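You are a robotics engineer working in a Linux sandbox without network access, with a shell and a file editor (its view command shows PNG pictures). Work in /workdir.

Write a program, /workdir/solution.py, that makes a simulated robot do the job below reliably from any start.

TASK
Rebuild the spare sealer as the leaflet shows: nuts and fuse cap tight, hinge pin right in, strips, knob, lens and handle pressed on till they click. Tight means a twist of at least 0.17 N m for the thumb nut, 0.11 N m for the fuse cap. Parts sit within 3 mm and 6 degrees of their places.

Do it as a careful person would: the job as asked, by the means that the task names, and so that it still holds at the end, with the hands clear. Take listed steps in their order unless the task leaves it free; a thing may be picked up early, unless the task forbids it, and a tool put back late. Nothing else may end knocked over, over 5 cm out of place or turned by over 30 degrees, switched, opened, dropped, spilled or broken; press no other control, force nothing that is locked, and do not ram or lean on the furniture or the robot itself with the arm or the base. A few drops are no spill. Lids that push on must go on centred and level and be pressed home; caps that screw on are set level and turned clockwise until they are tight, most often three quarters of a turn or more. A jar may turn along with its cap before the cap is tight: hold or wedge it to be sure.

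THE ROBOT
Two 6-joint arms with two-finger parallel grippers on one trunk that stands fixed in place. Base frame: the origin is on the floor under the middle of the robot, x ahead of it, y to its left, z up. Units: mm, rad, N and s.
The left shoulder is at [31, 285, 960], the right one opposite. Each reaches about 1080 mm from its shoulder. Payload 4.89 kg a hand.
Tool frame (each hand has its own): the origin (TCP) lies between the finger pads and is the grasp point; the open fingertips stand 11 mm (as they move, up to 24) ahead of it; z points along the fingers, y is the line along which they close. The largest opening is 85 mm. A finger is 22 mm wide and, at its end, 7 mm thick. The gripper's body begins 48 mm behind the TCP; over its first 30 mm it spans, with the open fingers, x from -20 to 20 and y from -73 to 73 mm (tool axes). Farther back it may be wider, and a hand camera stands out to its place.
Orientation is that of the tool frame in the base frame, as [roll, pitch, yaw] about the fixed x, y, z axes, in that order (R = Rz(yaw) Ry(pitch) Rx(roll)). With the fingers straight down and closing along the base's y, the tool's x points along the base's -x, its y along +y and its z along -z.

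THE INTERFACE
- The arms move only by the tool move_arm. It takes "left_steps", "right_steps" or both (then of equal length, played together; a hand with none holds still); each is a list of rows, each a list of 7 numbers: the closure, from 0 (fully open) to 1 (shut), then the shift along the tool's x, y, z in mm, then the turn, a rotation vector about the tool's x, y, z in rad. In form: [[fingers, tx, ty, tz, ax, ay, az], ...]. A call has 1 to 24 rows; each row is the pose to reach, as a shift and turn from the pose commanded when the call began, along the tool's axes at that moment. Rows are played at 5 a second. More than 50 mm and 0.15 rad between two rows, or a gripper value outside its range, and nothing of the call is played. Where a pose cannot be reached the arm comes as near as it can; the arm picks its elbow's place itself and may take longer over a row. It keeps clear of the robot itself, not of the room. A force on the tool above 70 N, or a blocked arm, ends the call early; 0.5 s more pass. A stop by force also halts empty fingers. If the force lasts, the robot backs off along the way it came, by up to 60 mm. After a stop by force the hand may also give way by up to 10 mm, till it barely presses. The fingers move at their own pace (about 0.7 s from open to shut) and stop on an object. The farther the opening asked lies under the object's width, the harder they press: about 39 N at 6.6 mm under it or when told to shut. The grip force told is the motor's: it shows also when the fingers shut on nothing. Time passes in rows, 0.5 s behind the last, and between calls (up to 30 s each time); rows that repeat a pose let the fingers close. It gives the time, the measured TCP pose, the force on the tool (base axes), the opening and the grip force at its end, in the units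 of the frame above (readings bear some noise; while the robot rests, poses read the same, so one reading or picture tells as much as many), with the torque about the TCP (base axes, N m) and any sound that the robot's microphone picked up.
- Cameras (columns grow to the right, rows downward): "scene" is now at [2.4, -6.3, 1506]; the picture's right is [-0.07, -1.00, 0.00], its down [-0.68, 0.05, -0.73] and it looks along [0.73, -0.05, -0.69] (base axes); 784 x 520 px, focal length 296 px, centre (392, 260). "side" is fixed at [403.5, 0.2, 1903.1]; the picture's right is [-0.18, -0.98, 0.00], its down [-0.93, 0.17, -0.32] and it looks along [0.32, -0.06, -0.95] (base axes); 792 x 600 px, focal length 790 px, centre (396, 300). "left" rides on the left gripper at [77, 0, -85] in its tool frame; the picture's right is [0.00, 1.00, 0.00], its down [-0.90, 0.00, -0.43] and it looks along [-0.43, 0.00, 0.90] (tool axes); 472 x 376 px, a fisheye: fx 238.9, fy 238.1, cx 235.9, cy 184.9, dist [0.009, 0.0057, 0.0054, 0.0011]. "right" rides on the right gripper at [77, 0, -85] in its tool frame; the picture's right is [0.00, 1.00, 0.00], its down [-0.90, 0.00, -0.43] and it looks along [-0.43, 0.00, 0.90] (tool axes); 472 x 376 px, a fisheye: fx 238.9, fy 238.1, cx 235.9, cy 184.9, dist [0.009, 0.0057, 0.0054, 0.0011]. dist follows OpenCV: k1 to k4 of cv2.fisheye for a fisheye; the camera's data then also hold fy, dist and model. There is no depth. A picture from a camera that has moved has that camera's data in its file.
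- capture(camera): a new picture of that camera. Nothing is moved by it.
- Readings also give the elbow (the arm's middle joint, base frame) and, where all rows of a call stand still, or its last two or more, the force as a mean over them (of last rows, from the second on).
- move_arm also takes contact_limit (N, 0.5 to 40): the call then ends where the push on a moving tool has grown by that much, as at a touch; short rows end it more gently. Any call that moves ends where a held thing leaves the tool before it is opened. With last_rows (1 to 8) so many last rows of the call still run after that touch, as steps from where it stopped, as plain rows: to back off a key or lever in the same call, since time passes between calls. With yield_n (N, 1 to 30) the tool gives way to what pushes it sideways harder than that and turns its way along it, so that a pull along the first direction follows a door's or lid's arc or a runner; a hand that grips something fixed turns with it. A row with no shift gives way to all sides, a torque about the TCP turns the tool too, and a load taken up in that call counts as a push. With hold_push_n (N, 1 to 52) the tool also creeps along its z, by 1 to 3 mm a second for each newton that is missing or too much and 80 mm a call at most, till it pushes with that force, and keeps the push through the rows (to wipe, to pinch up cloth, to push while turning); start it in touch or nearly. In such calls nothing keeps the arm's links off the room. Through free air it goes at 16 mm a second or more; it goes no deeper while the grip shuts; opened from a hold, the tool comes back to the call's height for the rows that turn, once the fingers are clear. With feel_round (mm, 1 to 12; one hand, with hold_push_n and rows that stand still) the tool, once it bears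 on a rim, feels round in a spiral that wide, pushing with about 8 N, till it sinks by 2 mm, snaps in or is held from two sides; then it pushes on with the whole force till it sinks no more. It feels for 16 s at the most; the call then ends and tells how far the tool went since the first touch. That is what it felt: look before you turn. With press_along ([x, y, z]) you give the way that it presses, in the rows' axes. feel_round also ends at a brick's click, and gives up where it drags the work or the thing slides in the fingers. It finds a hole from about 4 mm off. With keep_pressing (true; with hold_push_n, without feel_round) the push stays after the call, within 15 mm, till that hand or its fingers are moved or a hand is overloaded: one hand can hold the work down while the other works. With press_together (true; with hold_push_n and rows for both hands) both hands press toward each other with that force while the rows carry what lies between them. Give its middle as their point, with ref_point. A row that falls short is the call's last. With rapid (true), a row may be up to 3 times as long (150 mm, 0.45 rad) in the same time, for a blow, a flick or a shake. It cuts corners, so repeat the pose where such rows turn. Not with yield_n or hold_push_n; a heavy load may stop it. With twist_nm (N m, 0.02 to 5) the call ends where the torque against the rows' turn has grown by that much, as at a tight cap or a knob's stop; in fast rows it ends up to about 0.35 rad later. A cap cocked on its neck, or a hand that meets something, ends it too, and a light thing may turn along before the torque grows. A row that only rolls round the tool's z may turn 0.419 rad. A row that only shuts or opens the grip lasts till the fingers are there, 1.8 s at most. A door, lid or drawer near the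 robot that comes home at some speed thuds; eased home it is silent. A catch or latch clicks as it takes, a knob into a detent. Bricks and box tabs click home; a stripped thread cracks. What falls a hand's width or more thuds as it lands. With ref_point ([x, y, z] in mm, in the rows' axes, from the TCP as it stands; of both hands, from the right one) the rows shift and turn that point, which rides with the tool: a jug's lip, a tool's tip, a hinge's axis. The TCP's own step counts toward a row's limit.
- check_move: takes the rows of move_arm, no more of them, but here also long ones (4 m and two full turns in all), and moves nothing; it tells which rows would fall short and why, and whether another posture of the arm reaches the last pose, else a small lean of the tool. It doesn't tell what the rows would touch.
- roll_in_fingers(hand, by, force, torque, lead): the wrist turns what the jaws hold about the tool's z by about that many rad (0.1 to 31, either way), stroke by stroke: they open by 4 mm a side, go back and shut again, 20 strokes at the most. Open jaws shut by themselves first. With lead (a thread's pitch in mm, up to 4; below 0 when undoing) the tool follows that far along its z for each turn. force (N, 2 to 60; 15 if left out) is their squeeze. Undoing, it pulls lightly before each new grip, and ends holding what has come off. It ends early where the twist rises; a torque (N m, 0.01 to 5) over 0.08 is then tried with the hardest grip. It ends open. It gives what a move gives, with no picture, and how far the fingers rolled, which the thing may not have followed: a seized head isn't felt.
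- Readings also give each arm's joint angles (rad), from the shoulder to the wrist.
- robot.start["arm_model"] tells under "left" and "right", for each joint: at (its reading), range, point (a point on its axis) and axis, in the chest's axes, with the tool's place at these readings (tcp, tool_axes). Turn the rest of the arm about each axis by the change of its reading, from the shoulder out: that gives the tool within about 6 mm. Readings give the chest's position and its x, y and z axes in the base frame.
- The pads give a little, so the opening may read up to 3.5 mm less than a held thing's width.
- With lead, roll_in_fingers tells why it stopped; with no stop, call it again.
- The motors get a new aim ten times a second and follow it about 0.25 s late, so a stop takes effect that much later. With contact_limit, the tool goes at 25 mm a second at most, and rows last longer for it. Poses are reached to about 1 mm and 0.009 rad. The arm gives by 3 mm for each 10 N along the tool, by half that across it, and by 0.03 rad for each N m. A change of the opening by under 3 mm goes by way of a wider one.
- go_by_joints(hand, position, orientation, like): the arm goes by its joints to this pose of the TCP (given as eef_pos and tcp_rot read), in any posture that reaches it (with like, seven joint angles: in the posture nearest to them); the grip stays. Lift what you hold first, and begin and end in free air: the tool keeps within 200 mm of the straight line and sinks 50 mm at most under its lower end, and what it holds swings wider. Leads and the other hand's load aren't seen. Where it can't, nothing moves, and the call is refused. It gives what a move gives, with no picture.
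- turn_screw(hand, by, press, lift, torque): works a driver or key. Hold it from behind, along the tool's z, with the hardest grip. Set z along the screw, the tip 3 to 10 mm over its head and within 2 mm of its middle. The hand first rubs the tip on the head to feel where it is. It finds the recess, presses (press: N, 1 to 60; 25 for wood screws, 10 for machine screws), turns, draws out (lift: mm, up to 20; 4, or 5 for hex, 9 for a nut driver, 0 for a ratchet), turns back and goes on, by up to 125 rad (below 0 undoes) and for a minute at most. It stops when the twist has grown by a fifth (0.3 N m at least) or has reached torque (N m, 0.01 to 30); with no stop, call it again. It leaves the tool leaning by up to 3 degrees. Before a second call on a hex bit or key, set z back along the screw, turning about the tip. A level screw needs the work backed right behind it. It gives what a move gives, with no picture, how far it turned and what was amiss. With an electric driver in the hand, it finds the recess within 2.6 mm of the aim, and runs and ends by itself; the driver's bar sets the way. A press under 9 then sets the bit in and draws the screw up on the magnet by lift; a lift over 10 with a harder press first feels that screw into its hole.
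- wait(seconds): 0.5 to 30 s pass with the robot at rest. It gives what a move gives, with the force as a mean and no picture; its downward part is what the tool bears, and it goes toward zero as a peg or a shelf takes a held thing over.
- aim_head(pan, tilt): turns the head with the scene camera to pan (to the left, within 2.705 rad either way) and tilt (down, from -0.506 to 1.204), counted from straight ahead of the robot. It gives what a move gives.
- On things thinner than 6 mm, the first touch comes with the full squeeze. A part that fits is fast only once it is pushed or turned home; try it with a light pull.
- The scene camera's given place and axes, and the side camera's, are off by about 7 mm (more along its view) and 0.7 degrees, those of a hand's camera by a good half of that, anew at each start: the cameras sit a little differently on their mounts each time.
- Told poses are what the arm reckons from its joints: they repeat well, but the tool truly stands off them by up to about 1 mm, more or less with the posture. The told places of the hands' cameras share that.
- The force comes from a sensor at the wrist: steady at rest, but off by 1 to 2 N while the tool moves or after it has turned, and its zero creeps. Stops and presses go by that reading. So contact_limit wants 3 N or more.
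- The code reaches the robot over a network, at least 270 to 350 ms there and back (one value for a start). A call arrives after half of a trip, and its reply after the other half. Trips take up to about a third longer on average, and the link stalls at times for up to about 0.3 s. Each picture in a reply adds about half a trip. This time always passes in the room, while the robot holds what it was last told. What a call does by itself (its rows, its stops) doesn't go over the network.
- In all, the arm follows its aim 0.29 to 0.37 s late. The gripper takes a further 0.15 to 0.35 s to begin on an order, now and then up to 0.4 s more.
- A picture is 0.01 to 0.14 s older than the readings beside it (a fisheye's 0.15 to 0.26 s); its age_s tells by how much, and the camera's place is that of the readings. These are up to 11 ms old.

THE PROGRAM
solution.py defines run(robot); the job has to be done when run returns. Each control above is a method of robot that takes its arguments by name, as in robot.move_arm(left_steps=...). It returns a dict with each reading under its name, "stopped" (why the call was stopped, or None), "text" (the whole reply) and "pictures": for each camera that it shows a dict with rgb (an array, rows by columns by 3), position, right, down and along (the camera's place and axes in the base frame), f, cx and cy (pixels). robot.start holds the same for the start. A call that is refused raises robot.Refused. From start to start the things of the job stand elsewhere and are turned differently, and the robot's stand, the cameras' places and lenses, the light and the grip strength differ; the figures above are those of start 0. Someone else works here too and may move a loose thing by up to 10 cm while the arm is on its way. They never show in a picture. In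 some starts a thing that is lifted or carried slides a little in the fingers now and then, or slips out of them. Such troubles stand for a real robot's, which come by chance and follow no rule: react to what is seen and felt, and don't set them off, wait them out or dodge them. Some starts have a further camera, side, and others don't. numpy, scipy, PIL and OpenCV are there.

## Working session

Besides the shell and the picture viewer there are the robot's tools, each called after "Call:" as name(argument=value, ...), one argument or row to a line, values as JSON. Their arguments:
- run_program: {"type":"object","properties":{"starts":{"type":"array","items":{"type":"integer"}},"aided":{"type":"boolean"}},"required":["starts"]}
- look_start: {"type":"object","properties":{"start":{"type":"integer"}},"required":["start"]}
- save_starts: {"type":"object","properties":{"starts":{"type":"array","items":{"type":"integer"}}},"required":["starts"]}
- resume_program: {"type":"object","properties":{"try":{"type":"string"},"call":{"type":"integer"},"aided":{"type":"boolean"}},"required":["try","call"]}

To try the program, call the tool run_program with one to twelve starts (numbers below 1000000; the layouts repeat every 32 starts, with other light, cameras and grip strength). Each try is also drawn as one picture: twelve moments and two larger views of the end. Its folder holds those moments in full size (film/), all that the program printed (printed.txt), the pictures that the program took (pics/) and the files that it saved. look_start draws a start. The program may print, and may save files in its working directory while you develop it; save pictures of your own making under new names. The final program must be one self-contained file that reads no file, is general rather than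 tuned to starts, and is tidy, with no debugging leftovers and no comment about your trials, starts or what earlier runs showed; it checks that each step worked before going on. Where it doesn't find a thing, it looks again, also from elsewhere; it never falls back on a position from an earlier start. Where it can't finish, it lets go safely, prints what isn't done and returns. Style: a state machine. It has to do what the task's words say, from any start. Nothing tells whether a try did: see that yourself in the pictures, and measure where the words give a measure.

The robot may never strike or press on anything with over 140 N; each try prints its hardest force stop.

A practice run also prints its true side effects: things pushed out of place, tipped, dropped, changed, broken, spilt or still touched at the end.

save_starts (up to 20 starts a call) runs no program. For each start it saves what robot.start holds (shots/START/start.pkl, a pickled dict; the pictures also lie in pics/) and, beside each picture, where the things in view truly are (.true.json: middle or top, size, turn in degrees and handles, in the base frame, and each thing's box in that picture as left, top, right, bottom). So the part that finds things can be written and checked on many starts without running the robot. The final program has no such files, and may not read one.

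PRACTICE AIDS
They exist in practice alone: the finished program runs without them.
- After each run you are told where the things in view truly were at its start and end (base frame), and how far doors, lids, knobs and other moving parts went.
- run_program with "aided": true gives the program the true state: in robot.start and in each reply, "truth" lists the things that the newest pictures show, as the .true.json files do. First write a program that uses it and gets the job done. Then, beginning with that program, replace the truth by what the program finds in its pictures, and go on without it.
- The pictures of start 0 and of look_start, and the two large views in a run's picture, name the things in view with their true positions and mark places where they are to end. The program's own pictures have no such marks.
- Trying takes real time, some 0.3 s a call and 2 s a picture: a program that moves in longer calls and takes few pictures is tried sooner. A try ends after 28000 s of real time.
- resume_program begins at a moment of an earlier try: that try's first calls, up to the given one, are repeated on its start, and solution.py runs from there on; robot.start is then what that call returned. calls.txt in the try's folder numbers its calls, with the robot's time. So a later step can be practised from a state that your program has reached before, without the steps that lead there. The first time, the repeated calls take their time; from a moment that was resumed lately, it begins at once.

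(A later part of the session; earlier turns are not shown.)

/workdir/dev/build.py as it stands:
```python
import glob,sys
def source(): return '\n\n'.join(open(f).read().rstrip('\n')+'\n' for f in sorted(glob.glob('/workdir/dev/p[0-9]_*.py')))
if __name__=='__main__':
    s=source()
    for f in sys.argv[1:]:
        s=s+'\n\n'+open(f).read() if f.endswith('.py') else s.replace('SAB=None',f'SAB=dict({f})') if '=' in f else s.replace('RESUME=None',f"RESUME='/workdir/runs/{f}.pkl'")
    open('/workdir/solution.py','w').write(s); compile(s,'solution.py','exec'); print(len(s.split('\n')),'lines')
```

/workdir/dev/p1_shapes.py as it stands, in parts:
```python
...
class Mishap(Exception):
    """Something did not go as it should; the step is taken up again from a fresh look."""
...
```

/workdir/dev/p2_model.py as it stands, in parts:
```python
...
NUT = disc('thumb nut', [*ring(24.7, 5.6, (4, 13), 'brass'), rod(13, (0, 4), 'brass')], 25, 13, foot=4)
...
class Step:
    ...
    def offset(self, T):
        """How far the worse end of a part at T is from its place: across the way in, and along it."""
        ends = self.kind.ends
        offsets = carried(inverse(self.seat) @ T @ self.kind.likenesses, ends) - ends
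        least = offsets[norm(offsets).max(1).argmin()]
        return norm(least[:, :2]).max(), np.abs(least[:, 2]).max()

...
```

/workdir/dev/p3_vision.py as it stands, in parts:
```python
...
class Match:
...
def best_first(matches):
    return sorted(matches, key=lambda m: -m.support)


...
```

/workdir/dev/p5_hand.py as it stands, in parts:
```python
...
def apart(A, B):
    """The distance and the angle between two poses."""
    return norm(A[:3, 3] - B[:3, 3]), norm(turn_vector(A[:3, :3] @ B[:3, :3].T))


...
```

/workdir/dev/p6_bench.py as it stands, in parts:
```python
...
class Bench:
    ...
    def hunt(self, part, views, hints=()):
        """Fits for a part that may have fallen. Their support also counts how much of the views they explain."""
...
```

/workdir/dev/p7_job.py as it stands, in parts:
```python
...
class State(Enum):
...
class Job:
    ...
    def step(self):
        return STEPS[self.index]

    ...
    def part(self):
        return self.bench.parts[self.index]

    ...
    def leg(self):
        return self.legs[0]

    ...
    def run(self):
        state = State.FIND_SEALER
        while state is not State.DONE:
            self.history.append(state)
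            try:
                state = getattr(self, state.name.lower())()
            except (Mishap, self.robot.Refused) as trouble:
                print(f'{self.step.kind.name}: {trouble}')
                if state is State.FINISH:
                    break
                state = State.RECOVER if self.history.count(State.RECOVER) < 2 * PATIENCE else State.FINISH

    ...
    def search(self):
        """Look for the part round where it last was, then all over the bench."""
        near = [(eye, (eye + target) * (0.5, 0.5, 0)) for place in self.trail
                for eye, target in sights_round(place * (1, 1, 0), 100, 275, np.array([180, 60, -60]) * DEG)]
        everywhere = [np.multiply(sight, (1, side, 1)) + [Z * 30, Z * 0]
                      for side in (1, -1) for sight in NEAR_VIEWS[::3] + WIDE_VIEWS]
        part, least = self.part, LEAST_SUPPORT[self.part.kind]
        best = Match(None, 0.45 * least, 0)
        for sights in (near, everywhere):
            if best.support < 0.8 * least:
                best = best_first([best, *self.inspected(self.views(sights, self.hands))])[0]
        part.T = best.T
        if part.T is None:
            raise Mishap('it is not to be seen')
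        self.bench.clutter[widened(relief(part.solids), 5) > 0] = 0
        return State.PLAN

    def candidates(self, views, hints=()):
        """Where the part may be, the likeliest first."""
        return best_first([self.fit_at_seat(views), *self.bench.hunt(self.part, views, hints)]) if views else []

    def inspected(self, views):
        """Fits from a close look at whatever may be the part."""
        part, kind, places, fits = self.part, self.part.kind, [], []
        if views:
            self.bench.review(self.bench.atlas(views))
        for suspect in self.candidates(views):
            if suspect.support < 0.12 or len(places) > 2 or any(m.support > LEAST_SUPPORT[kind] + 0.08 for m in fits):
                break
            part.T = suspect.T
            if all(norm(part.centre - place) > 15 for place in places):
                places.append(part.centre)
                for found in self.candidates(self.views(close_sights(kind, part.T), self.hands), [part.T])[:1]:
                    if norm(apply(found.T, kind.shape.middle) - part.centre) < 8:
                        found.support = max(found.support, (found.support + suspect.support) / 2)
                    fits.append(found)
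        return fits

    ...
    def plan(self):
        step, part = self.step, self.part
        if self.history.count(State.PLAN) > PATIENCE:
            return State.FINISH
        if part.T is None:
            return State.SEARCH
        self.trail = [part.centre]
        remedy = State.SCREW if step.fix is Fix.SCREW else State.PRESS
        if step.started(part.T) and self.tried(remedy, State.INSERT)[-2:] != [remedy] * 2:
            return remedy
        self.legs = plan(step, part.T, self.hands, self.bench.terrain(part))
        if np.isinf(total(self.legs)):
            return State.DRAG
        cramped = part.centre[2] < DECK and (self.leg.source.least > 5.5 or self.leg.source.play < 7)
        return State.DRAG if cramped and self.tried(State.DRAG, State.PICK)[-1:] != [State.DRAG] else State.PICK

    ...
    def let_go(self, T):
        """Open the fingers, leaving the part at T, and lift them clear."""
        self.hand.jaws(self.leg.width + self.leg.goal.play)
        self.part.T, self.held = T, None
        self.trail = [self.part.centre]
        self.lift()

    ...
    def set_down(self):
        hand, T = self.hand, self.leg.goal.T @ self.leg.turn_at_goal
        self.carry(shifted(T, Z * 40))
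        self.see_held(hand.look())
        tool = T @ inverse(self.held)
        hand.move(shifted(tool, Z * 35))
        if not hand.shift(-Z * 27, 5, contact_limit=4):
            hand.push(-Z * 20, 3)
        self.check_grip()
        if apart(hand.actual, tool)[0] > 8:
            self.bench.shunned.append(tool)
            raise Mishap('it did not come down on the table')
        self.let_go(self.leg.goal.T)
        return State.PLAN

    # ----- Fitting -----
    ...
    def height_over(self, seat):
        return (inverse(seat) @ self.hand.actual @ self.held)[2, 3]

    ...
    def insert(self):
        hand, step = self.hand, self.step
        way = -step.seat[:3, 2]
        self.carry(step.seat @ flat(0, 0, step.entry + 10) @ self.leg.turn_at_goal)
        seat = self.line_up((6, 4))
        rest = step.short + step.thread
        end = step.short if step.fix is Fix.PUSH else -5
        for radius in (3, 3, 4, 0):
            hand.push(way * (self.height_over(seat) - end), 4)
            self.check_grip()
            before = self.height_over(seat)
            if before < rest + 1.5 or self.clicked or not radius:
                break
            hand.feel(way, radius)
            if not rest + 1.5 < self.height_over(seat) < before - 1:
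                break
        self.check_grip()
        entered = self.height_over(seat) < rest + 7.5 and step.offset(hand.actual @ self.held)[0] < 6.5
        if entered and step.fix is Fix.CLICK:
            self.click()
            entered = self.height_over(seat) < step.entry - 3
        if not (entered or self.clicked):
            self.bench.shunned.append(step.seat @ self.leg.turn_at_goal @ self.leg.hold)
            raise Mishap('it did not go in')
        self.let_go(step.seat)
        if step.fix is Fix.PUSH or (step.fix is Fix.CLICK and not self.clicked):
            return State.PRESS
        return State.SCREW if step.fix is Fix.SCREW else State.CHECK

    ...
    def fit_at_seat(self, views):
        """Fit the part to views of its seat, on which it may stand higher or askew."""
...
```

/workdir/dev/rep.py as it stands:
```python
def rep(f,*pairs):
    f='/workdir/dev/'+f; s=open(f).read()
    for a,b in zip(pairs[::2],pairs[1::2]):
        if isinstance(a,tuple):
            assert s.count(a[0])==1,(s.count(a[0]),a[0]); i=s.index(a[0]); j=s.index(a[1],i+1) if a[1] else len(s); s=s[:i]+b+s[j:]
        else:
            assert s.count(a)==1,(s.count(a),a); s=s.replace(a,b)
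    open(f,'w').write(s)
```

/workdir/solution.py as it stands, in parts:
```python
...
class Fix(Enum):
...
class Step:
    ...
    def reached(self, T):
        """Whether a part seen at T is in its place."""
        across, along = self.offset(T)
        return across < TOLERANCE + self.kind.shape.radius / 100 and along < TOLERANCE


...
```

```bash
cd /workdir/dev && python3 - <<'E'
from rep import rep
rep('p7_job.py',
"        best = Match(None, 0.45 * least, 0)\n","        best = Match(None, 0.57 * least, 0)\n",
('    def candidates(self, views, hints=()):','    def inspected('),
'''    def candidates(self, views, hints=()):
        """Where the part may be, the likeliest first."""
        fits = list(self.bench.hunt(self.part, views, hints)) if views else []
        if views and all(self.step.offset(T)[0] < 20 for T in hints):
            fits.append(self.fit_at_seat(views))
        return best_first(fits)

''',
"""        if apart(hand.actual, tool)[0] > 8:
            self.bench.shunned.append(tool)
            raise Mishap('it did not come down on the table')
        self.let_go(self.leg.goal.T)
        return State.PLAN
""","""        amiss = apart(hand.actual, tool)[0] > 8
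        if amiss and self.history[-3:-1] != [State.SET_DOWN, State.RECOVER]:
            self.bench.shunned.append(tool)
            raise Mishap('it did not come down on the table')
        self.let_go(self.leg.goal.T)
        return State.SEARCH if self.history[-2] is State.RECOVER else State.PLAN
""",
"""        entered = self.height_over(seat) < rest + 7.5 and step.offset(hand.actual @ self.held)[0] < 6.5
""","""        entered = self.height_over(seat) < rest + 7.5 and step.offset(hand.actual @ self.held)[0] < 6.5
        if step.kind is NUT and State.SEARCH in self.history:      # upside down, it slides over the thread
            entered &= self.height_over(seat) > rest - 3.5
""")
E
grep -n "part.T = None" p7_job.py; sed -n '/def search/,/def candidates/p' p7_job.py
```

```text
589:        part.T = None
    def search(self):
        """Look for the part round where it last was, then all over the bench."""
        near = [(eye, (eye + target) * (0.5, 0.5, 0)) for place in self.trail
                for eye, target in sights_round(place * (1, 1, 0), 100, 275, np.array([180, 60, -60]) * DEG)]
        everywhere = [np.multiply(sight, (1, side, 1)) + [Z * 30, Z * 0]
                      for side in (1, -1) for sight in NEAR_VIEWS[::3] + WIDE_VIEWS]
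        part, least = self.part, LEAST_SUPPORT[self.part.kind]
        best = Match(None, 0.57 * least, 0)
        for sights in (near, everywhere):
            if best.support < 0.8 * least:
                best = best_first([best, *self.inspected(self.views(sights, self.hands))])[0]
        part.T = best.T
        if part.T is None:
            raise Mishap('it is not to be seen')
        self.bench.clutter[widened(relief(part.solids), 5) > 0] = 0
        return State.PLAN

    def candidates(self, views, hints=()):
```

```bash
cd /workdir/dev && python3 - <<'E'
from rep import rep
rep('p7_job.py',
"""        remedy = State.SCREW if step.fix is Fix.SCREW else State.PRESS
""","""        remedy = State.SCREW if step.fix is Fix.SCREW else State.PRESS
        if step.fix is Fix.REST and step.reached(part.T):
            remedy = State.CHECK
""",
"            except (Mishap, self.robot.Refused) as trouble:\n","            except Exception as trouble:   # whatever goes wrong, the hands must end safely\n")
E
cd /workdir && python3 dev/build.py && python3 - <<'E'
import ast,re,collections
s=open('/workdir/solution.py').read(); t=ast.parse(s)
cnt=collections.Counter()
for n in ast.walk(t):
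    if isinstance(n,ast.Name) and isinstance(n.ctx,ast.Load): cnt[n.id]+=1
    if isinstance(n,ast.Attribute) and isinstance(n.ctx,ast.Load): cnt[n.attr]+=1
un=set()
for n in ast.walk(t):
    if isinstance(n,(ast.FunctionDef,ast.ClassDef)) and not cnt[n.name]: un.add(n.name)
    if isinstance(n,ast.Name) and isinstance(n.ctx,ast.Store) and not cnt[n.id]: un.add(n.id)
    if isinstance(n,ast.Attribute) and isinstance(n.ctx,ast.Store) and not cnt[n.attr]: un.add(n.attr)
    if isinstance(n,ast.alias) and not cnt[n.asname or n.name]: un.add(n.name)
print(sorted(un))
for f in ast.walk(t):
    if isinstance(f,ast.FunctionDef):
        loads={n.id for n in ast.walk(f) if isinstance(n,ast.Name) and isinstance(n.ctx,ast.Load)}
        st={n.id for n in ast.walk(f) if isinstance(n,ast.Name) and isinstance(n.ctx,ast.Store)}|{a.arg for a in f.args.args}
        if st-loads-{'_','self'}: print(f.name,st-loads-{'_','self'})
print([(i+1,len(l)) for i,l in enumerate(s.split('\n')) if len(l)>120])
print(len(re.findall(r'\.force\b',s)), re.findall(r'print\(.*',s))
E
awk 'length>120' solution.py
```

```text
2416 lines
['_', 'check', 'find_sealer', 'finish', 'hand_over', 'insert', 'pick', 'press', 'recover', 'screw', 'search', 'set_down', 'wrap']
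[(886, 121), (1354, 123), (1668, 125), (1742, 121), (1757, 121), (2132, 123), (2397, 123)]
0 ["print(f'{self.step.kind.name}: {trouble}')", "print('The sealer was not found.')", "print(f'{part.kind.name}: it is not in its place')", "print('Not fitted: ' + ', '.join(missing) if missing else 'The sealer is rebuilt.')"]
            usual = np.maximum(usual, cv2.dilate(where, np.ones((4, 4)), anchor=(1, 1)) * view.likeness.get(colour, 255))
                    options.append((cost + length / 100 + 6 * (snag > 1.5), arm, tools[costs[arm].argmin()], way * length))
        ups = np.array([turn(rest)[2] @ like[:3, :3] for rest in (0 * Z, *self.kind.rests) for like in self.kind.likenesses])
        found = match(shape, part.T, views, (2, 2, 0, 0, 0, 0.03), COARSE, self.screens(part.centre, shape.radius, part))
                if solid.distance(apply(m.T, core)).min() > -3 and solid.distance(apply(m.T, shape.centre[0]))[0] > -1.5]
                        (1.2, 0.4, 4, 0.004, 0.05, 0.004), COARSE, None, pads, np.c_[np.cross(across, down), across, down])
            self.held, self.trail = None, [place] + [place + unit(back) * min(norm(back), 160)] * bool(norm(back[:2]) > 70)
```

```bash
cd /workdir && ls dev && wc -l dev/p*.py solution.py && awk 'length>120 {print FILENAME": "FNR": "$0}' dev/p*.py; grep -n "wrap(" dev/p*.py dev/e_debug.py dev/lib.py 2>/dev/null; grep -n "\.force\b" dev/p*.py dev/e_debug.py; grep -n "def force" -B2 -A4 dev/p5*.py
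```

```text
__pycache__
bak1
bak2
bak3
bak4
bak5
build.py
cal.pkl
clean_018.py
coarse.pkl
e_1.py
e_debug.py
e_exp.py
e_survey.py
eps.pkl
eps.py
fin.py
lg.py
lib.py
m2.pkl
m2.py
m3.py
meas.py
n1.py
n2.py
n3.py
n4.py
n5.py
n6.py
ov.py
p1_shapes.py
p2_model.py
p3_vision.py
p4_plan.py
p5_hand.py
p6_bench.py
p7_job.py
rep.py
sd.py
sheet.py
slips.py
sm.py
sv.py
tw.py
worlds.pkl
x.py
   227 dev/p1_shapes.py
   287 dev/p2_model.py
   392 dev/p3_vision.py
   467 dev/p4_plan.py
   177 dev/p5_hand.py
   247 dev/p6_bench.py
   606 dev/p7_job.py
  2415 solution.py
  4818 total
dev/p3_vision.py: 368:             usual = np.maximum(usual, cv2.dilate(where, np.ones((4, 4)), anchor=(1, 1)) * view.likeness.get(colour, 255))
dev/p4_plan.py: 442:                     options.append((cost + length / 100 + 6 * (snag > 1.5), arm, tools[costs[arm].argmin()], way * length))
dev/p6_bench.py: 108:         ups = np.array([turn(rest)[2] @ like[:3, :3] for rest in (0 * Z, *self.kind.rests) for like in self.kind.likenesses])
dev/p6_bench.py: 182:         found = match(shape, part.T, views, (2, 2, 0, 0, 0, 0.03), COARSE, self.screens(part.centre, shape.radius, part))
dev/p6_bench.py: 197:                 if solid.distance(apply(m.T, core)).min() > -3 and solid.distance(apply(m.T, shape.centre[0]))[0] > -1.5]
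dev/p7_job.py: 323:                         (1.2, 0.4, 4, 0.004, 0.05, 0.004), COARSE, None, pads, np.c_[np.cross(across, down), across, down])
dev/p7_job.py: 588:             self.held, self.trail = None, [place] + [place + unit(back) * min(norm(back), 160)] * bool(norm(back[:2]) > 70)
dev/p1_shapes.py:87:def wrap(angle):
dev/e_debug.py:27:def _wrap(cls,name,before=None,after=None):
dev/e_debug.py:42:    if hasattr(Job,_s.name.lower()): _wrap(Job,_s.name.lower(),lambda j,n=_s.name.lower():_save(j,n))
dev/e_debug.py:44:_wrap(Job,'plan',None,lambda j,c,r:r in(State.PICK,State.DRAG) and print('PLAN',_desc(j.legs),'hold',j.leg.hold[:3,3],'pitch',round(np.arctan2(-j.leg.hold[0,2],-j.leg.hold[2,2])/DEG),'part',xyzr(j.part.T)))
dev/e_debug.py:46:_wrap(Job,'fit_at_seat',None,lambda j,c,r,v:print('CHECK' if _spy.state=='check' else 'ATSEAT',len(v),np.array(j.step.offset(r.T)),round(r.support,2),round(r.seen,2)))
dev/e_debug.py:47:_wrap(Job,'search',None,lambda j,c,r:print('FOUND',_pose(j.part.kind,j.part.T),'true',_spy.true))
dev/e_debug.py:48:_wrap(Job,'tighten',None,lambda j,c,r,*a:print('TIGHT',round(r*100)))
dev/e_debug.py:49:_wrap(Job,'candidates',None,lambda j,c,r,*a:print('HUNT',len(r),*[f'{m.support:.2f} {_pose(j.part.kind,m.T)};' for m in r[:7:3]]))
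dev/e_debug.py:50:_wrap(Job,'see_held',lambda j,*a,**k:j.held,lambda j,c,r,*a,**k:print('HELD',j.held[:3,3]-c[:3,3],xyzr(j.held@inverse(c))[3:]))
dev/e_debug.py:51:_wrap(Job,'seat_in',None,lambda j,c,r,*a:print('SEAT',r[:3,3]-j.step.seat[:3,3],xyzr(r@inverse(j.step.seat))[5].round(2)))
dev/e_debug.py:52:_wrap(Job,'height_over',None,lambda j,c,r,seat:print('OVER',xyzr(inverse(seat@j.leg.turn_at_goal)@j.hand.actual@j.held)))
dev/e_debug.py:53:_wrap(Hand,'calibrate',None,lambda h,c,r,*a:print('CAL',xyzr(h.bench),xyzr(h.mount),r))
dev/e_debug.py:54:_wrap(Bench,'ranked',None,lambda b,c,r,*a:setattr(b,'fits',r))
dev/e_debug.py:55:_wrap(Bench,'seek',None,lambda b,c,r,p,*a:print('SEEK',p.kind.name,None if r is None else xyzr(r),np.array([m.support for m in b.fits[:4]])))
dev/e_debug.py:58:_wrap(Hand,'look',lambda h:h.aim,_look)
dev/e_debug.py:59:_wrap(View,'__init__',None,lambda v,c,r,p,*a,**k:setattr(v,'pic',p))
dev/e_debug.py:63:_wrap(Hand,'look',None,_keep)
64-
65-    @property
66:    def force(self):
67-        return self.reading('force') @ self.bench[:3, :3]
68-
69-    @property
70-    def twist(self):
```

```bash
cd /workdir && cat dev/build.py; cat dev/rep.py; cat dev/fin.py
```

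```text
import glob,sys
def source(): return '\n\n'.join(open(f).read().rstrip('\n')+'\n' for f in sorted(glob.glob('/workdir/dev/p[0-9]_*.py')))
if __name__=='__main__':
    s=source()
    for f in sys.argv[1:]:
        s=s+'\n\n'+open(f).read() if f.endswith('.py') else s.replace('SAB=None',f'SAB=dict({f})') if '=' in f else s.replace('RESUME=None',f"RESUME='/workdir/runs/{f}.pkl'")
    open('/workdir/solution.py','w').write(s); compile(s,'solution.py','exec'); print(len(s.split('\n')),'lines')
def rep(f,*pairs):
    f='/workdir/dev/'+f; s=open(f).read()
    for a,b in zip(pairs[::2],pairs[1::2]):
        if isinstance(a,tuple):
            assert s.count(a[0])==1,(s.count(a[0]),a[0]); i=s.index(a[0]); j=s.index(a[1],i+1) if a[1] else len(s); s=s[:i]+b+s[j:]
        else:
            assert s.count(a)==1,(s.count(a),a); s=s.replace(a,b)
    open(f,'w').write(s)
import sys,glob,cv2,json,numpy as np
ims=[]
for r in sorted(glob.glob(f'/workdir/runs/{sys.argv[1]}')):
    ps=sorted((p for p in glob.glob(r+'/pics/*.png') if 'left' in p or 'right' in p),key=lambda p:int(p.split('/')[-1].split('_')[0]))
    best=None
    for p in ps[-3:]:
        im=cv2.imread(p).astype(int); red=((im[...,2]>1.9*im[...,1])&(im[...,2]>1.9*im[...,0])&(im[...,2]>80))[40:-60,40:-40].sum()
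        if best is None or red>best[0]: best=(red,p)
    im=cv2.resize(cv2.imread(best[1]),(400,319),interpolation=cv2.INTER_AREA); cv2.putText(im,r.split('start')[-1],(5,20),0,.7,(0,255,255),2); ims.append(im)
while len(ims)%4: ims.append(ims[0]*0)
cv2.imwrite('/workdir/v/a.png',np.vstack([np.hstack(ims[i:i+4]) for i in range(0,len(ims),4)]))
```

```bash
cd /workdir && cat dev/p7_job.py | head -330
```

```text
# --------------------------------------------------------------------------
# The job
# --------------------------------------------------------------------------
# Camera places and the points looked at, for the left hand; the right one mirrors them.
NEAR_VIEWS = (((-90, 110, 300), (-50, 60, 50)), ((-95, 130, 175), (0, 110, 50)), ((-5, 205, 190), (0, 115, 50)),
              ((100, 130, 220), (55, 110, 30)), ((-10, 25, 185), (0, 120, 50)))
WIDE_VIEWS = (((110, 30, 230), (100, 30, 0)), ((-130, 70, 260), (-130, 70, 0)), ((-320, 100, 240), (-220, 100, 0)),
              ((-270, 290, 240), (-190, 290, 0)), ((-180, 480, 270), (-140, 470, 0)), ((40, 470, 270), (40, 470, 0)),
              ((110, 290, 250), (90, 290, 0)))
PATIENCE = 14                              # a step is planned this many times at most
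TWIST_MARGIN = 0.055                       # N m


class State(Enum):
    FIND_SEALER = auto()
    CALIBRATE = auto()
    PLAN = auto()
    SEARCH = auto()
    DRAG = auto()
    PICK = auto()
    HAND_OVER = auto()
    SET_DOWN = auto()
    INSERT = auto()
    PRESS = auto()
    SCREW = auto()
    CHECK = auto()
    RECOVER = auto()
    FINISH = auto()
    DONE = auto()


def sights_round(target, spread, height, bearings):
    """Pairs of a camera place and the point looked at."""
    return [(target + turn(Z * a) @ X * spread + Z * height, target) for a in bearings]


def close_sights(kind, T):
    if kind.shape.radius < 60:
        return sights_round(apply(T, kind.shape.middle), 70, 130 + kind.shape.radius, np.array([180, 60, -60]) * DEG)
    sides = yaw_of(T) + np.array([90, -90]) * DEG
    ends = apply(T, 0.6 * kind.ends + 0.4 * kind.shape.middle)
    return sights_round(ends[0], 70, 160, sides) + sights_round(ends[1], 70, 160, sides[::-1])


class Job:
    """Each state is a method that does its work and names the next state."""

    def __init__(self, robot):
        self.robot = robot
        self.hands, self.bench = [], None
        self.hand = None                   # the one that is over the bench
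        self.index = 0
        self.legs = []                     # what is left of the plan for the present step
        self.held = None                   # the carried part's pose in the tool frame
        self.trail = []                    # the places where the part last was
        self.history = []                  # the states that the present step has been through
        self.sounds = []                   # what has been heard in it

    @property
    def step(self):
        return STEPS[self.index]

    @property
    def part(self):
        return self.bench.parts[self.index]

    @property
    def leg(self):
        return self.legs[0]

    @property
    def clicked(self):
        heard = ' '.join(self.sounds)
        return heard.rfind('snap') > heard.rfind('pop')

    def tried(self, *states):
        return [state for state in self.history if state in states]

    def run(self):
        state = State.FIND_SEALER
        while state is not State.DONE:
            self.history.append(state)
            try:
                state = getattr(self, state.name.lower())()
            except Exception as trouble:   # whatever goes wrong, the hands must end safely
                print(f'{self.step.kind.name}: {trouble}')
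                if state is State.FINISH:
                    break
                state = State.RECOVER if self.history.count(State.RECOVER) < 2 * PATIENCE else State.FINISH

    # ----- Looking -----
    def park(self, hand):
        if not hand.parked:
            hand.travel(hand.resting(), self.bench.airspace())
            hand.parked = True

    def engage(self, hand):
        """Only one hand is over the bench at a time."""
        for other in self.hands:
            if other is not hand:
                self.park(other)
        self.hand = hand
        return hand

    def views(self, sights, hands):
        airspace, views = self.bench.airspace(), []
        for eye, target in sights:
            options = [(hand, *hand.viewpoint(target, eye, airspace)) for hand in hands]
            hand, tool, cost = min(options, key=lambda option: option[2] + 2 * option[0].parked)
            if np.isfinite(cost):
                self.engage(hand).travel(tool, airspace, OPENING)
                views.append(hand.look())
        return views

    def find_sealer(self):
        start = self.robot.start
        ahead, tilt = start['head pan, tilt']
        fingers = Shape(*gripper(OPENING).moved(inverse(CAMERA))[:14])
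        pictures = {name: picture for name, picture in start['pictures'].items() if name != 'side'}
        for pan in ahead + np.array([0, 0.35, -0.35, 0.7, -0.7]):
            if pan != ahead:
                self.robot.aim_head(pan=float(pan), tilt=float(tilt))
                pictures.update(self.robot.capture(camera='scene')['pictures'])
            guess = flat(0, 0, BENCH_HEIGHT, pan) @ flat(860, 0, 0)
            views = [View(p, inverse(guess) @ camera_pose(p), None if name == 'scene' else fingers)
                     for name, p in pictures.items()]
            atlas = Atlas(views, (-600, 400), (-700, 700), 10, farthest=2000)
            trials = atlas.propose(LANDMARKS, [flat(0, 0, 0, a * DEG) for a in range(-90, 90, 6)], 2)
            fits = [match(LANDMARKS, T, views, (20, 20, 0, 0, 0, 0.1), COARSE, farthest=2000) for T in trials]
            sealer = max(fits, key=lambda m: m.support, default=None)
            if sealer and sealer.support > 0.12:
                break
        else:
            print('The sealer was not found.')
            return State.FINISH
        for view in views:
            view.C = inverse(sealer.T) @ view.C
            error = match(LANDMARKS, np.eye(4), [view], (5, 5, 5, 0.012, 0.012, 0.012), COARSE,
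                          centre=view.C[:3, 3], farthest=2000)
            view.C = inverse(error.T) @ view.C
        fits = [match(LEAFLET, flat(140, y, 0), views, (80, 80, 0, 0, 0, 0.3), (25, 18, 12, *COARSE), TALL,
                      farthest=2000) for y in (-60, 60)]
        self.bench = Bench(max(fits, key=lambda m: m.support).T)
        self.hands = [Hand(self.robot, name, guess @ sealer.T, self.sounds) for name in ('left', 'right')]
        return State.CALIBRATE

    def calibrate(self):
        overview = []
        for hand in self.hands:
            near = self.views(np.multiply(NEAR_VIEWS, (1, hand.side, 1)), [hand])
            hand.bench = hand.bench @ match(LANDMARKS, np.eye(4), near[:1], (12, 12, 0, 0, 0, 0.04), (12, *COARSE)).T
            if hand.calibrate(near, (8, 8, 3, 0.02), COARSE) < 0.35:
                raise Mishap(f'the {hand.name} camera does not show the sealer')
            overview += near[::3] + self.views(np.multiply(WIDE_VIEWS, (1, hand.side, 1)), [hand])
            self.bench.fit_leaflet(overview)
        self.bench.survey(overview)
        return State.PLAN

    def search(self):
        """Look for the part round where it last was, then all over the bench."""
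        near = [(eye, (eye + target) * (0.5, 0.5, 0)) for place in self.trail
                for eye, target in sights_round(place * (1, 1, 0), 100, 275, np.array([180, 60, -60]) * DEG)]
        everywhere = [np.multiply(sight, (1, side, 1)) + [Z * 30, Z * 0]
                      for side in (1, -1) for sight in NEAR_VIEWS[::3] + WIDE_VIEWS]
        part, least = self.part, LEAST_SUPPORT[self.part.kind]
        best = Match(None, 0.57 * least, 0)
        for sights in (near, everywhere):
            if best.support < 0.8 * least:
                best = best_first([best, *self.inspected(self.views(sights, self.hands))])[0]
        part.T = best.T
        if part.T is None:
            raise Mishap('it is not to be seen')
        self.bench.clutter[widened(relief(part.solids), 5) > 0] = 0
        return State.PLAN

    def candidates(self, views, hints=()):
        """Where the part may be, the likeliest first."""
        fits = list(self.bench.hunt(self.part, views, hints)) if views else []
        if views and all(self.step.offset(T)[0] < 20 for T in hints):
            fits.append(self.fit_at_seat(views))
        return best_first(fits)

    def inspected(self, views):
        """Fits from a close look at whatever may be the part."""
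        part, kind, places, fits = self.part, self.part.kind, [], []
        if views:
            self.bench.review(self.bench.atlas(views))
        for suspect in self.candidates(views):
            if suspect.support < 0.12 or len(places) > 2 or any(m.support > LEAST_SUPPORT[kind] + 0.08 for m in fits):
                break
            part.T = suspect.T
            if all(norm(part.centre - place) > 15 for place in places):
                places.append(part.centre)
                for found in self.candidates(self.views(close_sights(kind, part.T), self.hands), [part.T])[:1]:
                    if norm(apply(found.T, kind.shape.middle) - part.centre) < 8:
                        found.support = max(found.support, (found.support + suspect.support) / 2)
                    fits.append(found)
        return fits

    # ----- Fetching -----
    def plan(self):
        step, part = self.step, self.part
        if self.history.count(State.PLAN) > PATIENCE:
            return State.FINISH
        if part.T is None:
            return State.SEARCH
        self.trail = [part.centre]
        remedy = State.SCREW if step.fix is Fix.SCREW else State.PRESS
        if step.fix is Fix.REST and step.reached(part.T):
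            remedy = State.CHECK
        if step.started(part.T) and self.tried(remedy, State.INSERT)[-2:] != [remedy] * 2:
            return remedy
        self.legs = plan(step, part.T, self.hands, self.bench.terrain(part))
        if np.isinf(total(self.legs)):
            return State.DRAG
        cramped = part.centre[2] < DECK and (self.leg.source.least > 5.5 or self.leg.source.play < 7)
        return State.DRAG if cramped and self.tried(State.DRAG, State.PICK)[-1:] != [State.DRAG] else State.PICK

    def drag(self):
        """Slide a part that the fingers cannot get round, with the shut fingertips."""
        part = self.part
        way = dragging(part.kind, part.T, self.hands, self.bench.terrain(part))
        if way is None and np.isfinite(total(self.legs)):
            return State.PICK
        if way is None:
            raise Mishap('it is hard to get at')
        hand, tool, shift = way
        above = self.approach(hand, tool)
        if not self.still_there():
            return State.PLAN
        hand.move(above, opening=0)
        hand.move(shifted(tool, Z * 8), 5, contact_limit=5)
        if part.kind is ARM:
            placed = not hand.push((tool - hand.T)[:3, 3], 4)
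        else:
            placed = hand.push(-Z * 16, 3) and apart(hand.actual, tool)[0] < 6
            hand.shift(-Z * 7 * GIVE)
        if not placed:
            self.bench.shunned.append(tool)
            raise Mishap('the fingertips did not come down where they should')
        hand.shift(shift, 4, contact_limit=12)
        part.T = shifted(part.T, (hand.actual - tool)[:3, 3] * (1, 1, 0))
        hand.shift(Z * 3 - unit(shift) * 2)
        self.lift()
        self.trail, part.T = [part.centre], None
        return State.SEARCH

    def approach(self, hand, tool):
        """Go to above a tool pose, with the fingers wide enough to see between them."""
        airspace = self.bench.airspace()
        above = shifted(tool, Z * max(airspace.rise(tool[None], hull(60, 0))[0], 30))
        self.engage(hand).travel(above, airspace, 60)
        return above

    def still_there(self):
        """Correct the part's pose from a new picture. Tells whether the plan still holds."""
        part = self.part
        found = self.bench.confirm(part, [self.hand.look()])
        if found is None and State.SEARCH not in self.history[-3:]:
            raise Mishap('it is no longer where it was')
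        if found is None:
            return True
        moved = norm(apply(found - part.T, part.kind.ends)).max()
        if moved > 4 and State.SEARCH in self.history[-3:]:
            return True
        part.T = found
        return moved < 4

    def pick(self):
        part, leg, hand = self.part, self.leg, self.leg.hand
        above = self.approach(hand, part.T @ leg.turn_at_source @ leg.hold)
        if not self.still_there():
            return State.PLAN
        tool = part.T @ leg.turn_at_source @ leg.hold
        near = shifted(tool, 22 * unit(Z - tool[2, 1] * tool[:3, 1]))
        hand.move(shifted(near, Z * (above[2, 3] - near[2, 3])), opening=leg.width + leg.source.play)
        if hand.follow(between(hand.T, near, 5) + between(near, tool, 4), contact_limit=5):
            if hand.actual[2, 3] - tool[2, 3] > 3.5:
                self.bench.shunned.append(tool)
                raise Mishap('the fingers met something on the way down')
            hand.shift(Z * 0.3)
        if not hand.grasp(leg.width):
            self.bench.shunned.append(tool)
            raise Mishap('the fingers did not get it')
        self.held = leg.gripped(inverse(hand.actual) @ part.T @ leg.turn_at_source)
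        self.slide_out()
        self.withdraw()
        return self.errand()

    def slide_out(self):
        """Draw a part that lies beside the sealer away from it; it may reach under it, between its feet."""
        points = apply(self.part.T, skin(self.part.kind.shape, 6))
        ways = (turn(Z * a * DEG) @ X * length for length in range(0, 40, 2) for a in range(0, 360, 45))
        way = next((way for way in ways if Shape(BODY).distance(points + way).min() > 2), 0 * X)
        if way.any() and self.part.centre[2] < 20:
            self.hand.shift(way + Z * 0.5, 4, contact_limit=15)

    def errand(self):
        """The state that ends the present leg."""
        if self.leg.goal.aloft:
            return State.HAND_OVER
        return State.SET_DOWN if self.legs[1:] else State.INSERT

    def check_grip(self):
        if self.hand.gap < EMPTY:
            raise Mishap('it slipped out of the fingers')

    def carry(self, T):
        """Bring the held part to a pose."""
        load = apply(self.held, skin(self.part.kind.shape, 12))
        self.hand.travel(T @ inverse(self.held), self.bench.airspace(self.part), load=load)
        self.check_grip()

    def see_held(self, view):
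        """Measure how the part lies in the fingers; it may have slid down or swung between the pads."""
        kind, shape = self.part.kind, self.part.kind.shape
        T, across = view.tool @ self.held, view.tool[:3, 1]
        pads = apply(view.tool, Z * (tip_ahead(self.hand.gap) - 5))
        sight, down = unit(pads - view.C[:3, 3]), unit(across[2] * across - Z)
        firm = match(shape, T, [view], (0.7, 0.4, 0.2, 0.004, 0.01, 0.004), FINE, None, pads,
                     np.c_[np.cross(across, sight), across, sight])
        trials = [match(shape, shifted(about(pads, swing * DEG * across) @ T, drop * down), [view],
                        (1.2, 0.4, 4, 0.004, 0.05, 0.004), COARSE, None, pads, np.c_[np.cross(across, down), across, down])
                  for drop, swing in ((0, 0), (5, 0), (-5, 0), (10, 0), (5, 9), (5, -9))]

        def credit(m):
            risen = max((pads - apply(m.T @ inverse(T), pads)) @ down, 0)
            return m.support - 0.04 * risen - (0 if kind.is_long else 1.4) * apart(m.T, T)[1]

        slid = max(trials, key=credit)
```

```bash
cd /workdir && sed -n '331,700p' dev/p7_job.py
```

```text
        corners = shape.edges[0]
        moved = norm(view.project(apply(slid.T, corners)) - view.project(apply(T, corners))).mean()
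        found = slid if moved > 2.5 and credit(slid) > firm.support + 0.12 else firm
        self.held = inverse(view.tool) @ found.T

    def let_go(self, T):
        """Open the fingers, leaving the part at T, and lift them clear."""
        self.hand.jaws(self.leg.width + self.leg.goal.play)
        self.part.T, self.held = T, None
        self.trail = [self.part.centre]
        self.lift()

    def lift(self):
        hand = self.hand
        hand.shift(Z * max(self.bench.terrain().rise(hand.T[None], hull(60, 0))[0], 0))

    def hand_over(self):
        giver, leg, shape = self.hand, self.legs[1], self.part.kind.shape
        taker, T = leg.hand, leg.source.T
        self.carry(T @ self.leg.turn_at_goal)
        self.see_held(giver.look())
        giver.move(T @ self.leg.turn_at_goal @ inverse(self.held))
        self.check_grip()
        hold = leg.turn_at_source @ leg.hold
        taker.travel(T @ hold @ pose(-Z * 100), self.bench.airspace(self.part), leg.width + leg.source.play)
        taker.move(T @ hold @ pose(-Z * 40))
        screens = Shape(*gripper(giver.gap).moved(giver.T))
        T = match(shape, T, [taker.look()], (1.5, 1.5, 1.5, 0.01, 0.01, 0.01), COARSE, screens).T
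        taken = not taker.move(T @ hold, 4, contact_limit=5) and taker.grasp(leg.width)
        if taken:
            self.hand, self.legs = taker, self.legs[1:]
            self.held = leg.gripped(inverse(taker.actual) @ T @ leg.turn_at_source)
        free = giver if taken else taker
        free.jaws(free.gap + 20)
        free.move(free.T @ pose(-Z * 100))
        self.park(free)
        if not taken:
            raise Mishap('the other hand did not get it')
        return self.errand()

    def set_down(self):
        hand, T = self.hand, self.leg.goal.T @ self.leg.turn_at_goal
        self.carry(shifted(T, Z * 40))
        self.see_held(hand.look())
        tool = T @ inverse(self.held)
        hand.move(shifted(tool, Z * 35))
        if not hand.shift(-Z * 27, 5, contact_limit=4):
            hand.push(-Z * 20, 3)
        self.check_grip()
        amiss = apart(hand.actual, tool)[0] > 8
        if amiss and self.history[-3:-1] != [State.SET_DOWN, State.RECOVER]:
            self.bench.shunned.append(tool)
            raise Mishap('it did not come down on the table')
        self.let_go(self.leg.goal.T)
        return State.SEARCH if self.history[-2] is State.RECOVER else State.PLAN

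    # ----- Fitting -----
    def sealer_in(self, view, in_front):
        """Where a view shows the sealer, judged by its edges near the step's seat; and what may hide things there."""
        place = self.step.seat[:3, 3]
        screens = Shape(*self.bench.screens(place, 150, self.part).solids, *in_front)
        return match(SEALER, np.eye(4), [view], (1, 1, 0.4, 0, 0, 0.003), FINE, screens, place, farthest=260).T, screens

    def seat_in(self, view, in_front):
        """Where a view shows the step's seat."""
        shift, screens = self.sealer_in(view, in_front)
        for base in (step for step in STEPS if step.kind is self.step.base):
            found = match(base.kind.shape, shift @ base.seat, [view], (1, 0, 0, 0, 0, 0.01), COARSE[1:], screens)
            shift = found.T @ inverse(base.seat)
        return shift @ self.step.seat

    def line_up(self, heights):
        """Bring the held part in line with its seat, by sight. Gives the seat as seen."""
        hand, step = self.hand, self.step
        for height in heights:
            view = hand.look()
            self.see_held(view)
            seat = self.seat_in(view, step.kind.shape.moved(hand.T @ self.held))
            tool = seat @ flat(0, 0, step.entry + height) @ self.leg.turn_at_goal @ inverse(self.held)
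            hand.move(tool, 4, contact_limit=8)
            self.check_grip()
        return seat

    def height_over(self, seat):
        return (inverse(seat) @ self.hand.actual @ self.held)[2, 3]

    def withdraw(self):
        """Draw the held part back out of its place, if it is in there."""
        step = self.step
        across, along = step.offset(self.hand.T @ self.held)
        if across < 12 and along < step.entry + 8:
            self.hand.shift(step.seat[:3, 2] * (step.entry + 10 - self.height_over(step.seat)), 4, contact_limit=30)

    def click(self):
        """Push on until the part clicks."""
        for force in (10, 30):
            self.hand.push(-self.step.seat[:3, 2] * (3 + GIVE * force), force)
            if self.clicked:
                break

    def insert(self):
        hand, step = self.hand, self.step
        way = -step.seat[:3, 2]
        self.carry(step.seat @ flat(0, 0, step.entry + 10) @ self.leg.turn_at_goal)
        seat = self.line_up((6, 4))
        rest = step.short + step.thread
        end = step.short if step.fix is Fix.PUSH else -5
        for radius in (3, 3, 4, 0):
            hand.push(way * (self.height_over(seat) - end), 4)
            self.check_grip()
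            before = self.height_over(seat)
            if before < rest + 1.5 or self.clicked or not radius:
                break
            hand.feel(way, radius)
            if not rest + 1.5 < self.height_over(seat) < before - 1:
                break
        self.check_grip()
        entered = self.height_over(seat) < rest + 7.5 and step.offset(hand.actual @ self.held)[0] < 6.5
        if step.kind is NUT and State.SEARCH in self.history:      # upside down, it slides over the thread
            entered &= self.height_over(seat) > rest - 3.5
        if entered and step.fix is Fix.CLICK:
            self.click()
            entered = self.height_over(seat) < step.entry - 3
        if not (entered or self.clicked):
            self.bench.shunned.append(step.seat @ self.leg.turn_at_goal @ self.leg.hold)
            raise Mishap('it did not go in')
        self.let_go(step.seat)
        if step.fix is Fix.PUSH or (step.fix is Fix.CLICK and not self.clicked):
            return State.PRESS
        return State.SCREW if step.fix is Fix.SCREW else State.CHECK

    def press(self):
        """Ease a part the rest of the way in with the shut fingertips."""
        step = self.step
        way = -step.seat[:3, 2]
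        hand, tool = pressing_pose(step, self.hand, self.hands, self.bench.terrain(self.part))
        back = max(step.offset(self.part.T)[1], 2 * step.short) + 12
        self.engage(hand).travel(shifted(tool, Z * 35 - way * back), self.bench.airspace(), 0)
        if hand.shift(-Z * 35, 5, contact_limit=5):
            raise Mishap('the fingers met something on the way down')
        met = hand.push(way * (back + 7), 12 if step.fix is Fix.PUSH else 4)
        if met and (step.fix is not Fix.PUSH or (tool - hand.actual)[:3, 3] @ way > 2):
            hand.feel(way, 2)
        if met and step.fix is Fix.CLICK:
            self.click()
        left = (tool - hand.actual)[:3, 3] @ way
        hand.shift(-way * 8)
        self.part.T = shifted(step.seat, -way * max(left, 0))
        self.lift()
        if not (self.clicked if step.fix is Fix.CLICK else met and left < TOLERANCE):
            raise Mishap('it could not be pressed home')
        return State.CHECK

    def screw(self):
        """Turn in strokes with a light grip until the twist rises, then tighten."""
        step, part = self.step, self.part
        hand, arc = screwing_arc(step, self.hand, self.hands, self.bench.terrain(part))
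        width = step.kind.grips[0].width
        self.engage(hand).travel(shifted(arc[0], Z * 35), self.bench.airspace(), 50)
        seat = self.seat_in(hand.look(), part.solids)
        arc = seat @ inverse(step.seat) @ arc
        sweep = (len(arc) - 1) * ARC_STEP
        stroke = [shifted(T, Z * step.pitch * (sweep - k * ARC_STEP) / (2 * np.pi)) for k, T in enumerate(arc)]
        hand.jaws(width + 7)
        hand.move(stroke[0], 5, contact_limit=6)
        excess = 0.0                       # by how much the twists so far have passed what is asked
        creep = None                       # of the sensor's zero along a stroke
        for _ in range(int(1.3 * 2 * np.pi * step.thread / step.pitch / sweep) + 5):
            hand.jaws(width - 5.5)
            if hand.reading('grasp_force') < 3 or hand.gap > width + 3:
                raise Mishap('it is not on its thread')
            twists = []
            for rows in (stroke[-5::-2][::-1], stroke[-3:-2], stroke[-1:]):    # a knurled rim bears unevenly
                hand.roll(rows)
                twists.append(hand.twist)
            hand.jaws(width + 7)
            creep = np.subtract(twists, twists[-1]) if creep is None else creep
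            stiff = max(twists - creep) - hand.twist > 0.08
            hand.roll(stroke[-4::-3] + stroke[:1], free=True)
            if stiff:
                excess += max(self.tighten(seat[:3, 3], width, sweep) - step.torque, 0)
            if excess > TWIST_MARGIN:
                part.T = step.seat
                self.lift()
                return State.CHECK
        raise Mishap('it does not get tight')

    def tighten(self, centre, width, sweep):
        """Turn on by small steps with the hardest grip. Gives the greatest twist."""
        hand, start, slack = self.hand, self.hand.T, self.hand.twist
        hand.jaws(0)
        greatest = slack
        for angle in np.arange(1, 34) * min(1.5 * DEG, sweep / 33):
            hand.follow([about(centre, -Z * angle) @ start], free=False)
            greatest = max(greatest, hand.twist)
            if greatest - slack > self.step.torque + 1.5 * TWIST_MARGIN:
                break
        hand.jaws(width + 7)
        slack = max(slack, hand.twist)
        hand.move(start)
        return greatest - slack

    def fit_at_seat(self, views):
        """Fit the part to views of its seat, on which it may stand higher or askew."""
        step, shape = self.step, self.step.kind.shape
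        screens = self.bench.screens(step.seat[:3, 3], shape.radius, self.part)
        sigma = (1.5, 1.5, 2, 0.01, 0.03, 0.02)
        fits = [match(shape, step.seat @ flat(0, 0, height), views, sigma, COARSE, screens, axes=step.seat[:3, :3])
                for height in np.arange(0, min(step.entry + 3, 25), 7)]
        best = max(fits, key=lambda m: m.support)
        return best if best.support > 1.15 * fits[0].support else fits[0]

    def check(self):
        """See that the part is in its place, in doubt from more sides. The pin's place has been felt."""
        step, part = self.step, self.part
        if step.fix is not Fix.PUSH:
            self.hand.jaws(70)
            views = [] if part.kind.is_long else [self.hand.look()]
            if not (views and self.seems_seated(views)):
                if not self.seems_seated(self.views(close_sights(part.kind, step.seat), self.hands)):
                    print(f'{part.kind.name}: it is not in its place')
                    return State.PLAN
        part.T, part.fitted = step.seat, True
        for notes in (self.history, self.trail, self.sounds, self.bench.shunned):
            notes.clear()
        for other in self.bench.parts:
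            other.fitted &= other.kind is not step.loosens
        todo = [k for k, other in enumerate(self.bench.parts) if not other.fitted]
        if not todo:
            return State.FINISH
        self.index = todo[0]
        return State.PLAN

    def seems_seated(self, views):
        part = self.part
        for view in views:
            view.C = inverse(self.sealer_in(view, part.kind.shape.moved(self.step.seat))[0]) @ view.C
        found = self.fit_at_seat(views)
        part.T = found.T if found.support > 0.75 * LEAST_SUPPORT[part.kind] else None
        return part.T is not None and self.step.reached(part.T)

    # ----- Trouble, and the end -----
    def recover(self):
        """Try once more with a part that is still held, or set it down; look for one that is not."""
        if self.history[-2] in (State.FIND_SEALER, State.CALIBRATE):
            return self.history[-2] if len(self.history) < 8 else State.FINISH
        hand, part = self.hand, self.part
        if self.held is not None:
            hand.jaws(0)
            place = apply(hand.T @ self.held, part.kind.shape.middle)
            if hand.gap > EMPTY:
                self.withdraw()
                if self.history[-2] is State.INSERT and self.history[-3] is not State.RECOVER:
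                    return State.INSERT
                self.legs = [way_down(self.leg, self.hands, self.bench.terrain(part), place)]
                return State.SET_DOWN if np.isfinite(self.leg.cost) else State.FINISH
            back = self.trail[-1] - place
            self.held, self.trail = None, [place] + [place + unit(back) * min(norm(back), 160)] * bool(norm(back[:2]) > 70)
        hand.jaws(hand.gap + 6)
        self.lift()
        part.T = None
        return State.PLAN

    def finish(self):
        missing = [step.kind.name for k, step in enumerate(STEPS) if not (self.bench and self.bench.parts[k].fitted)]
        print('Not fitted: ' + ', '.join(missing) if missing else 'The sealer is rebuilt.')
        if self.held is not None:
            self.hand.shift(-Z * self.hand.T[2, 3], 4, contact_limit=4)
            self.let_go(self.hand.T @ self.held)
        for hand in self.hands:
            self.park(hand)
        return State.DONE


def run(robot):
    Job(robot).run()
```

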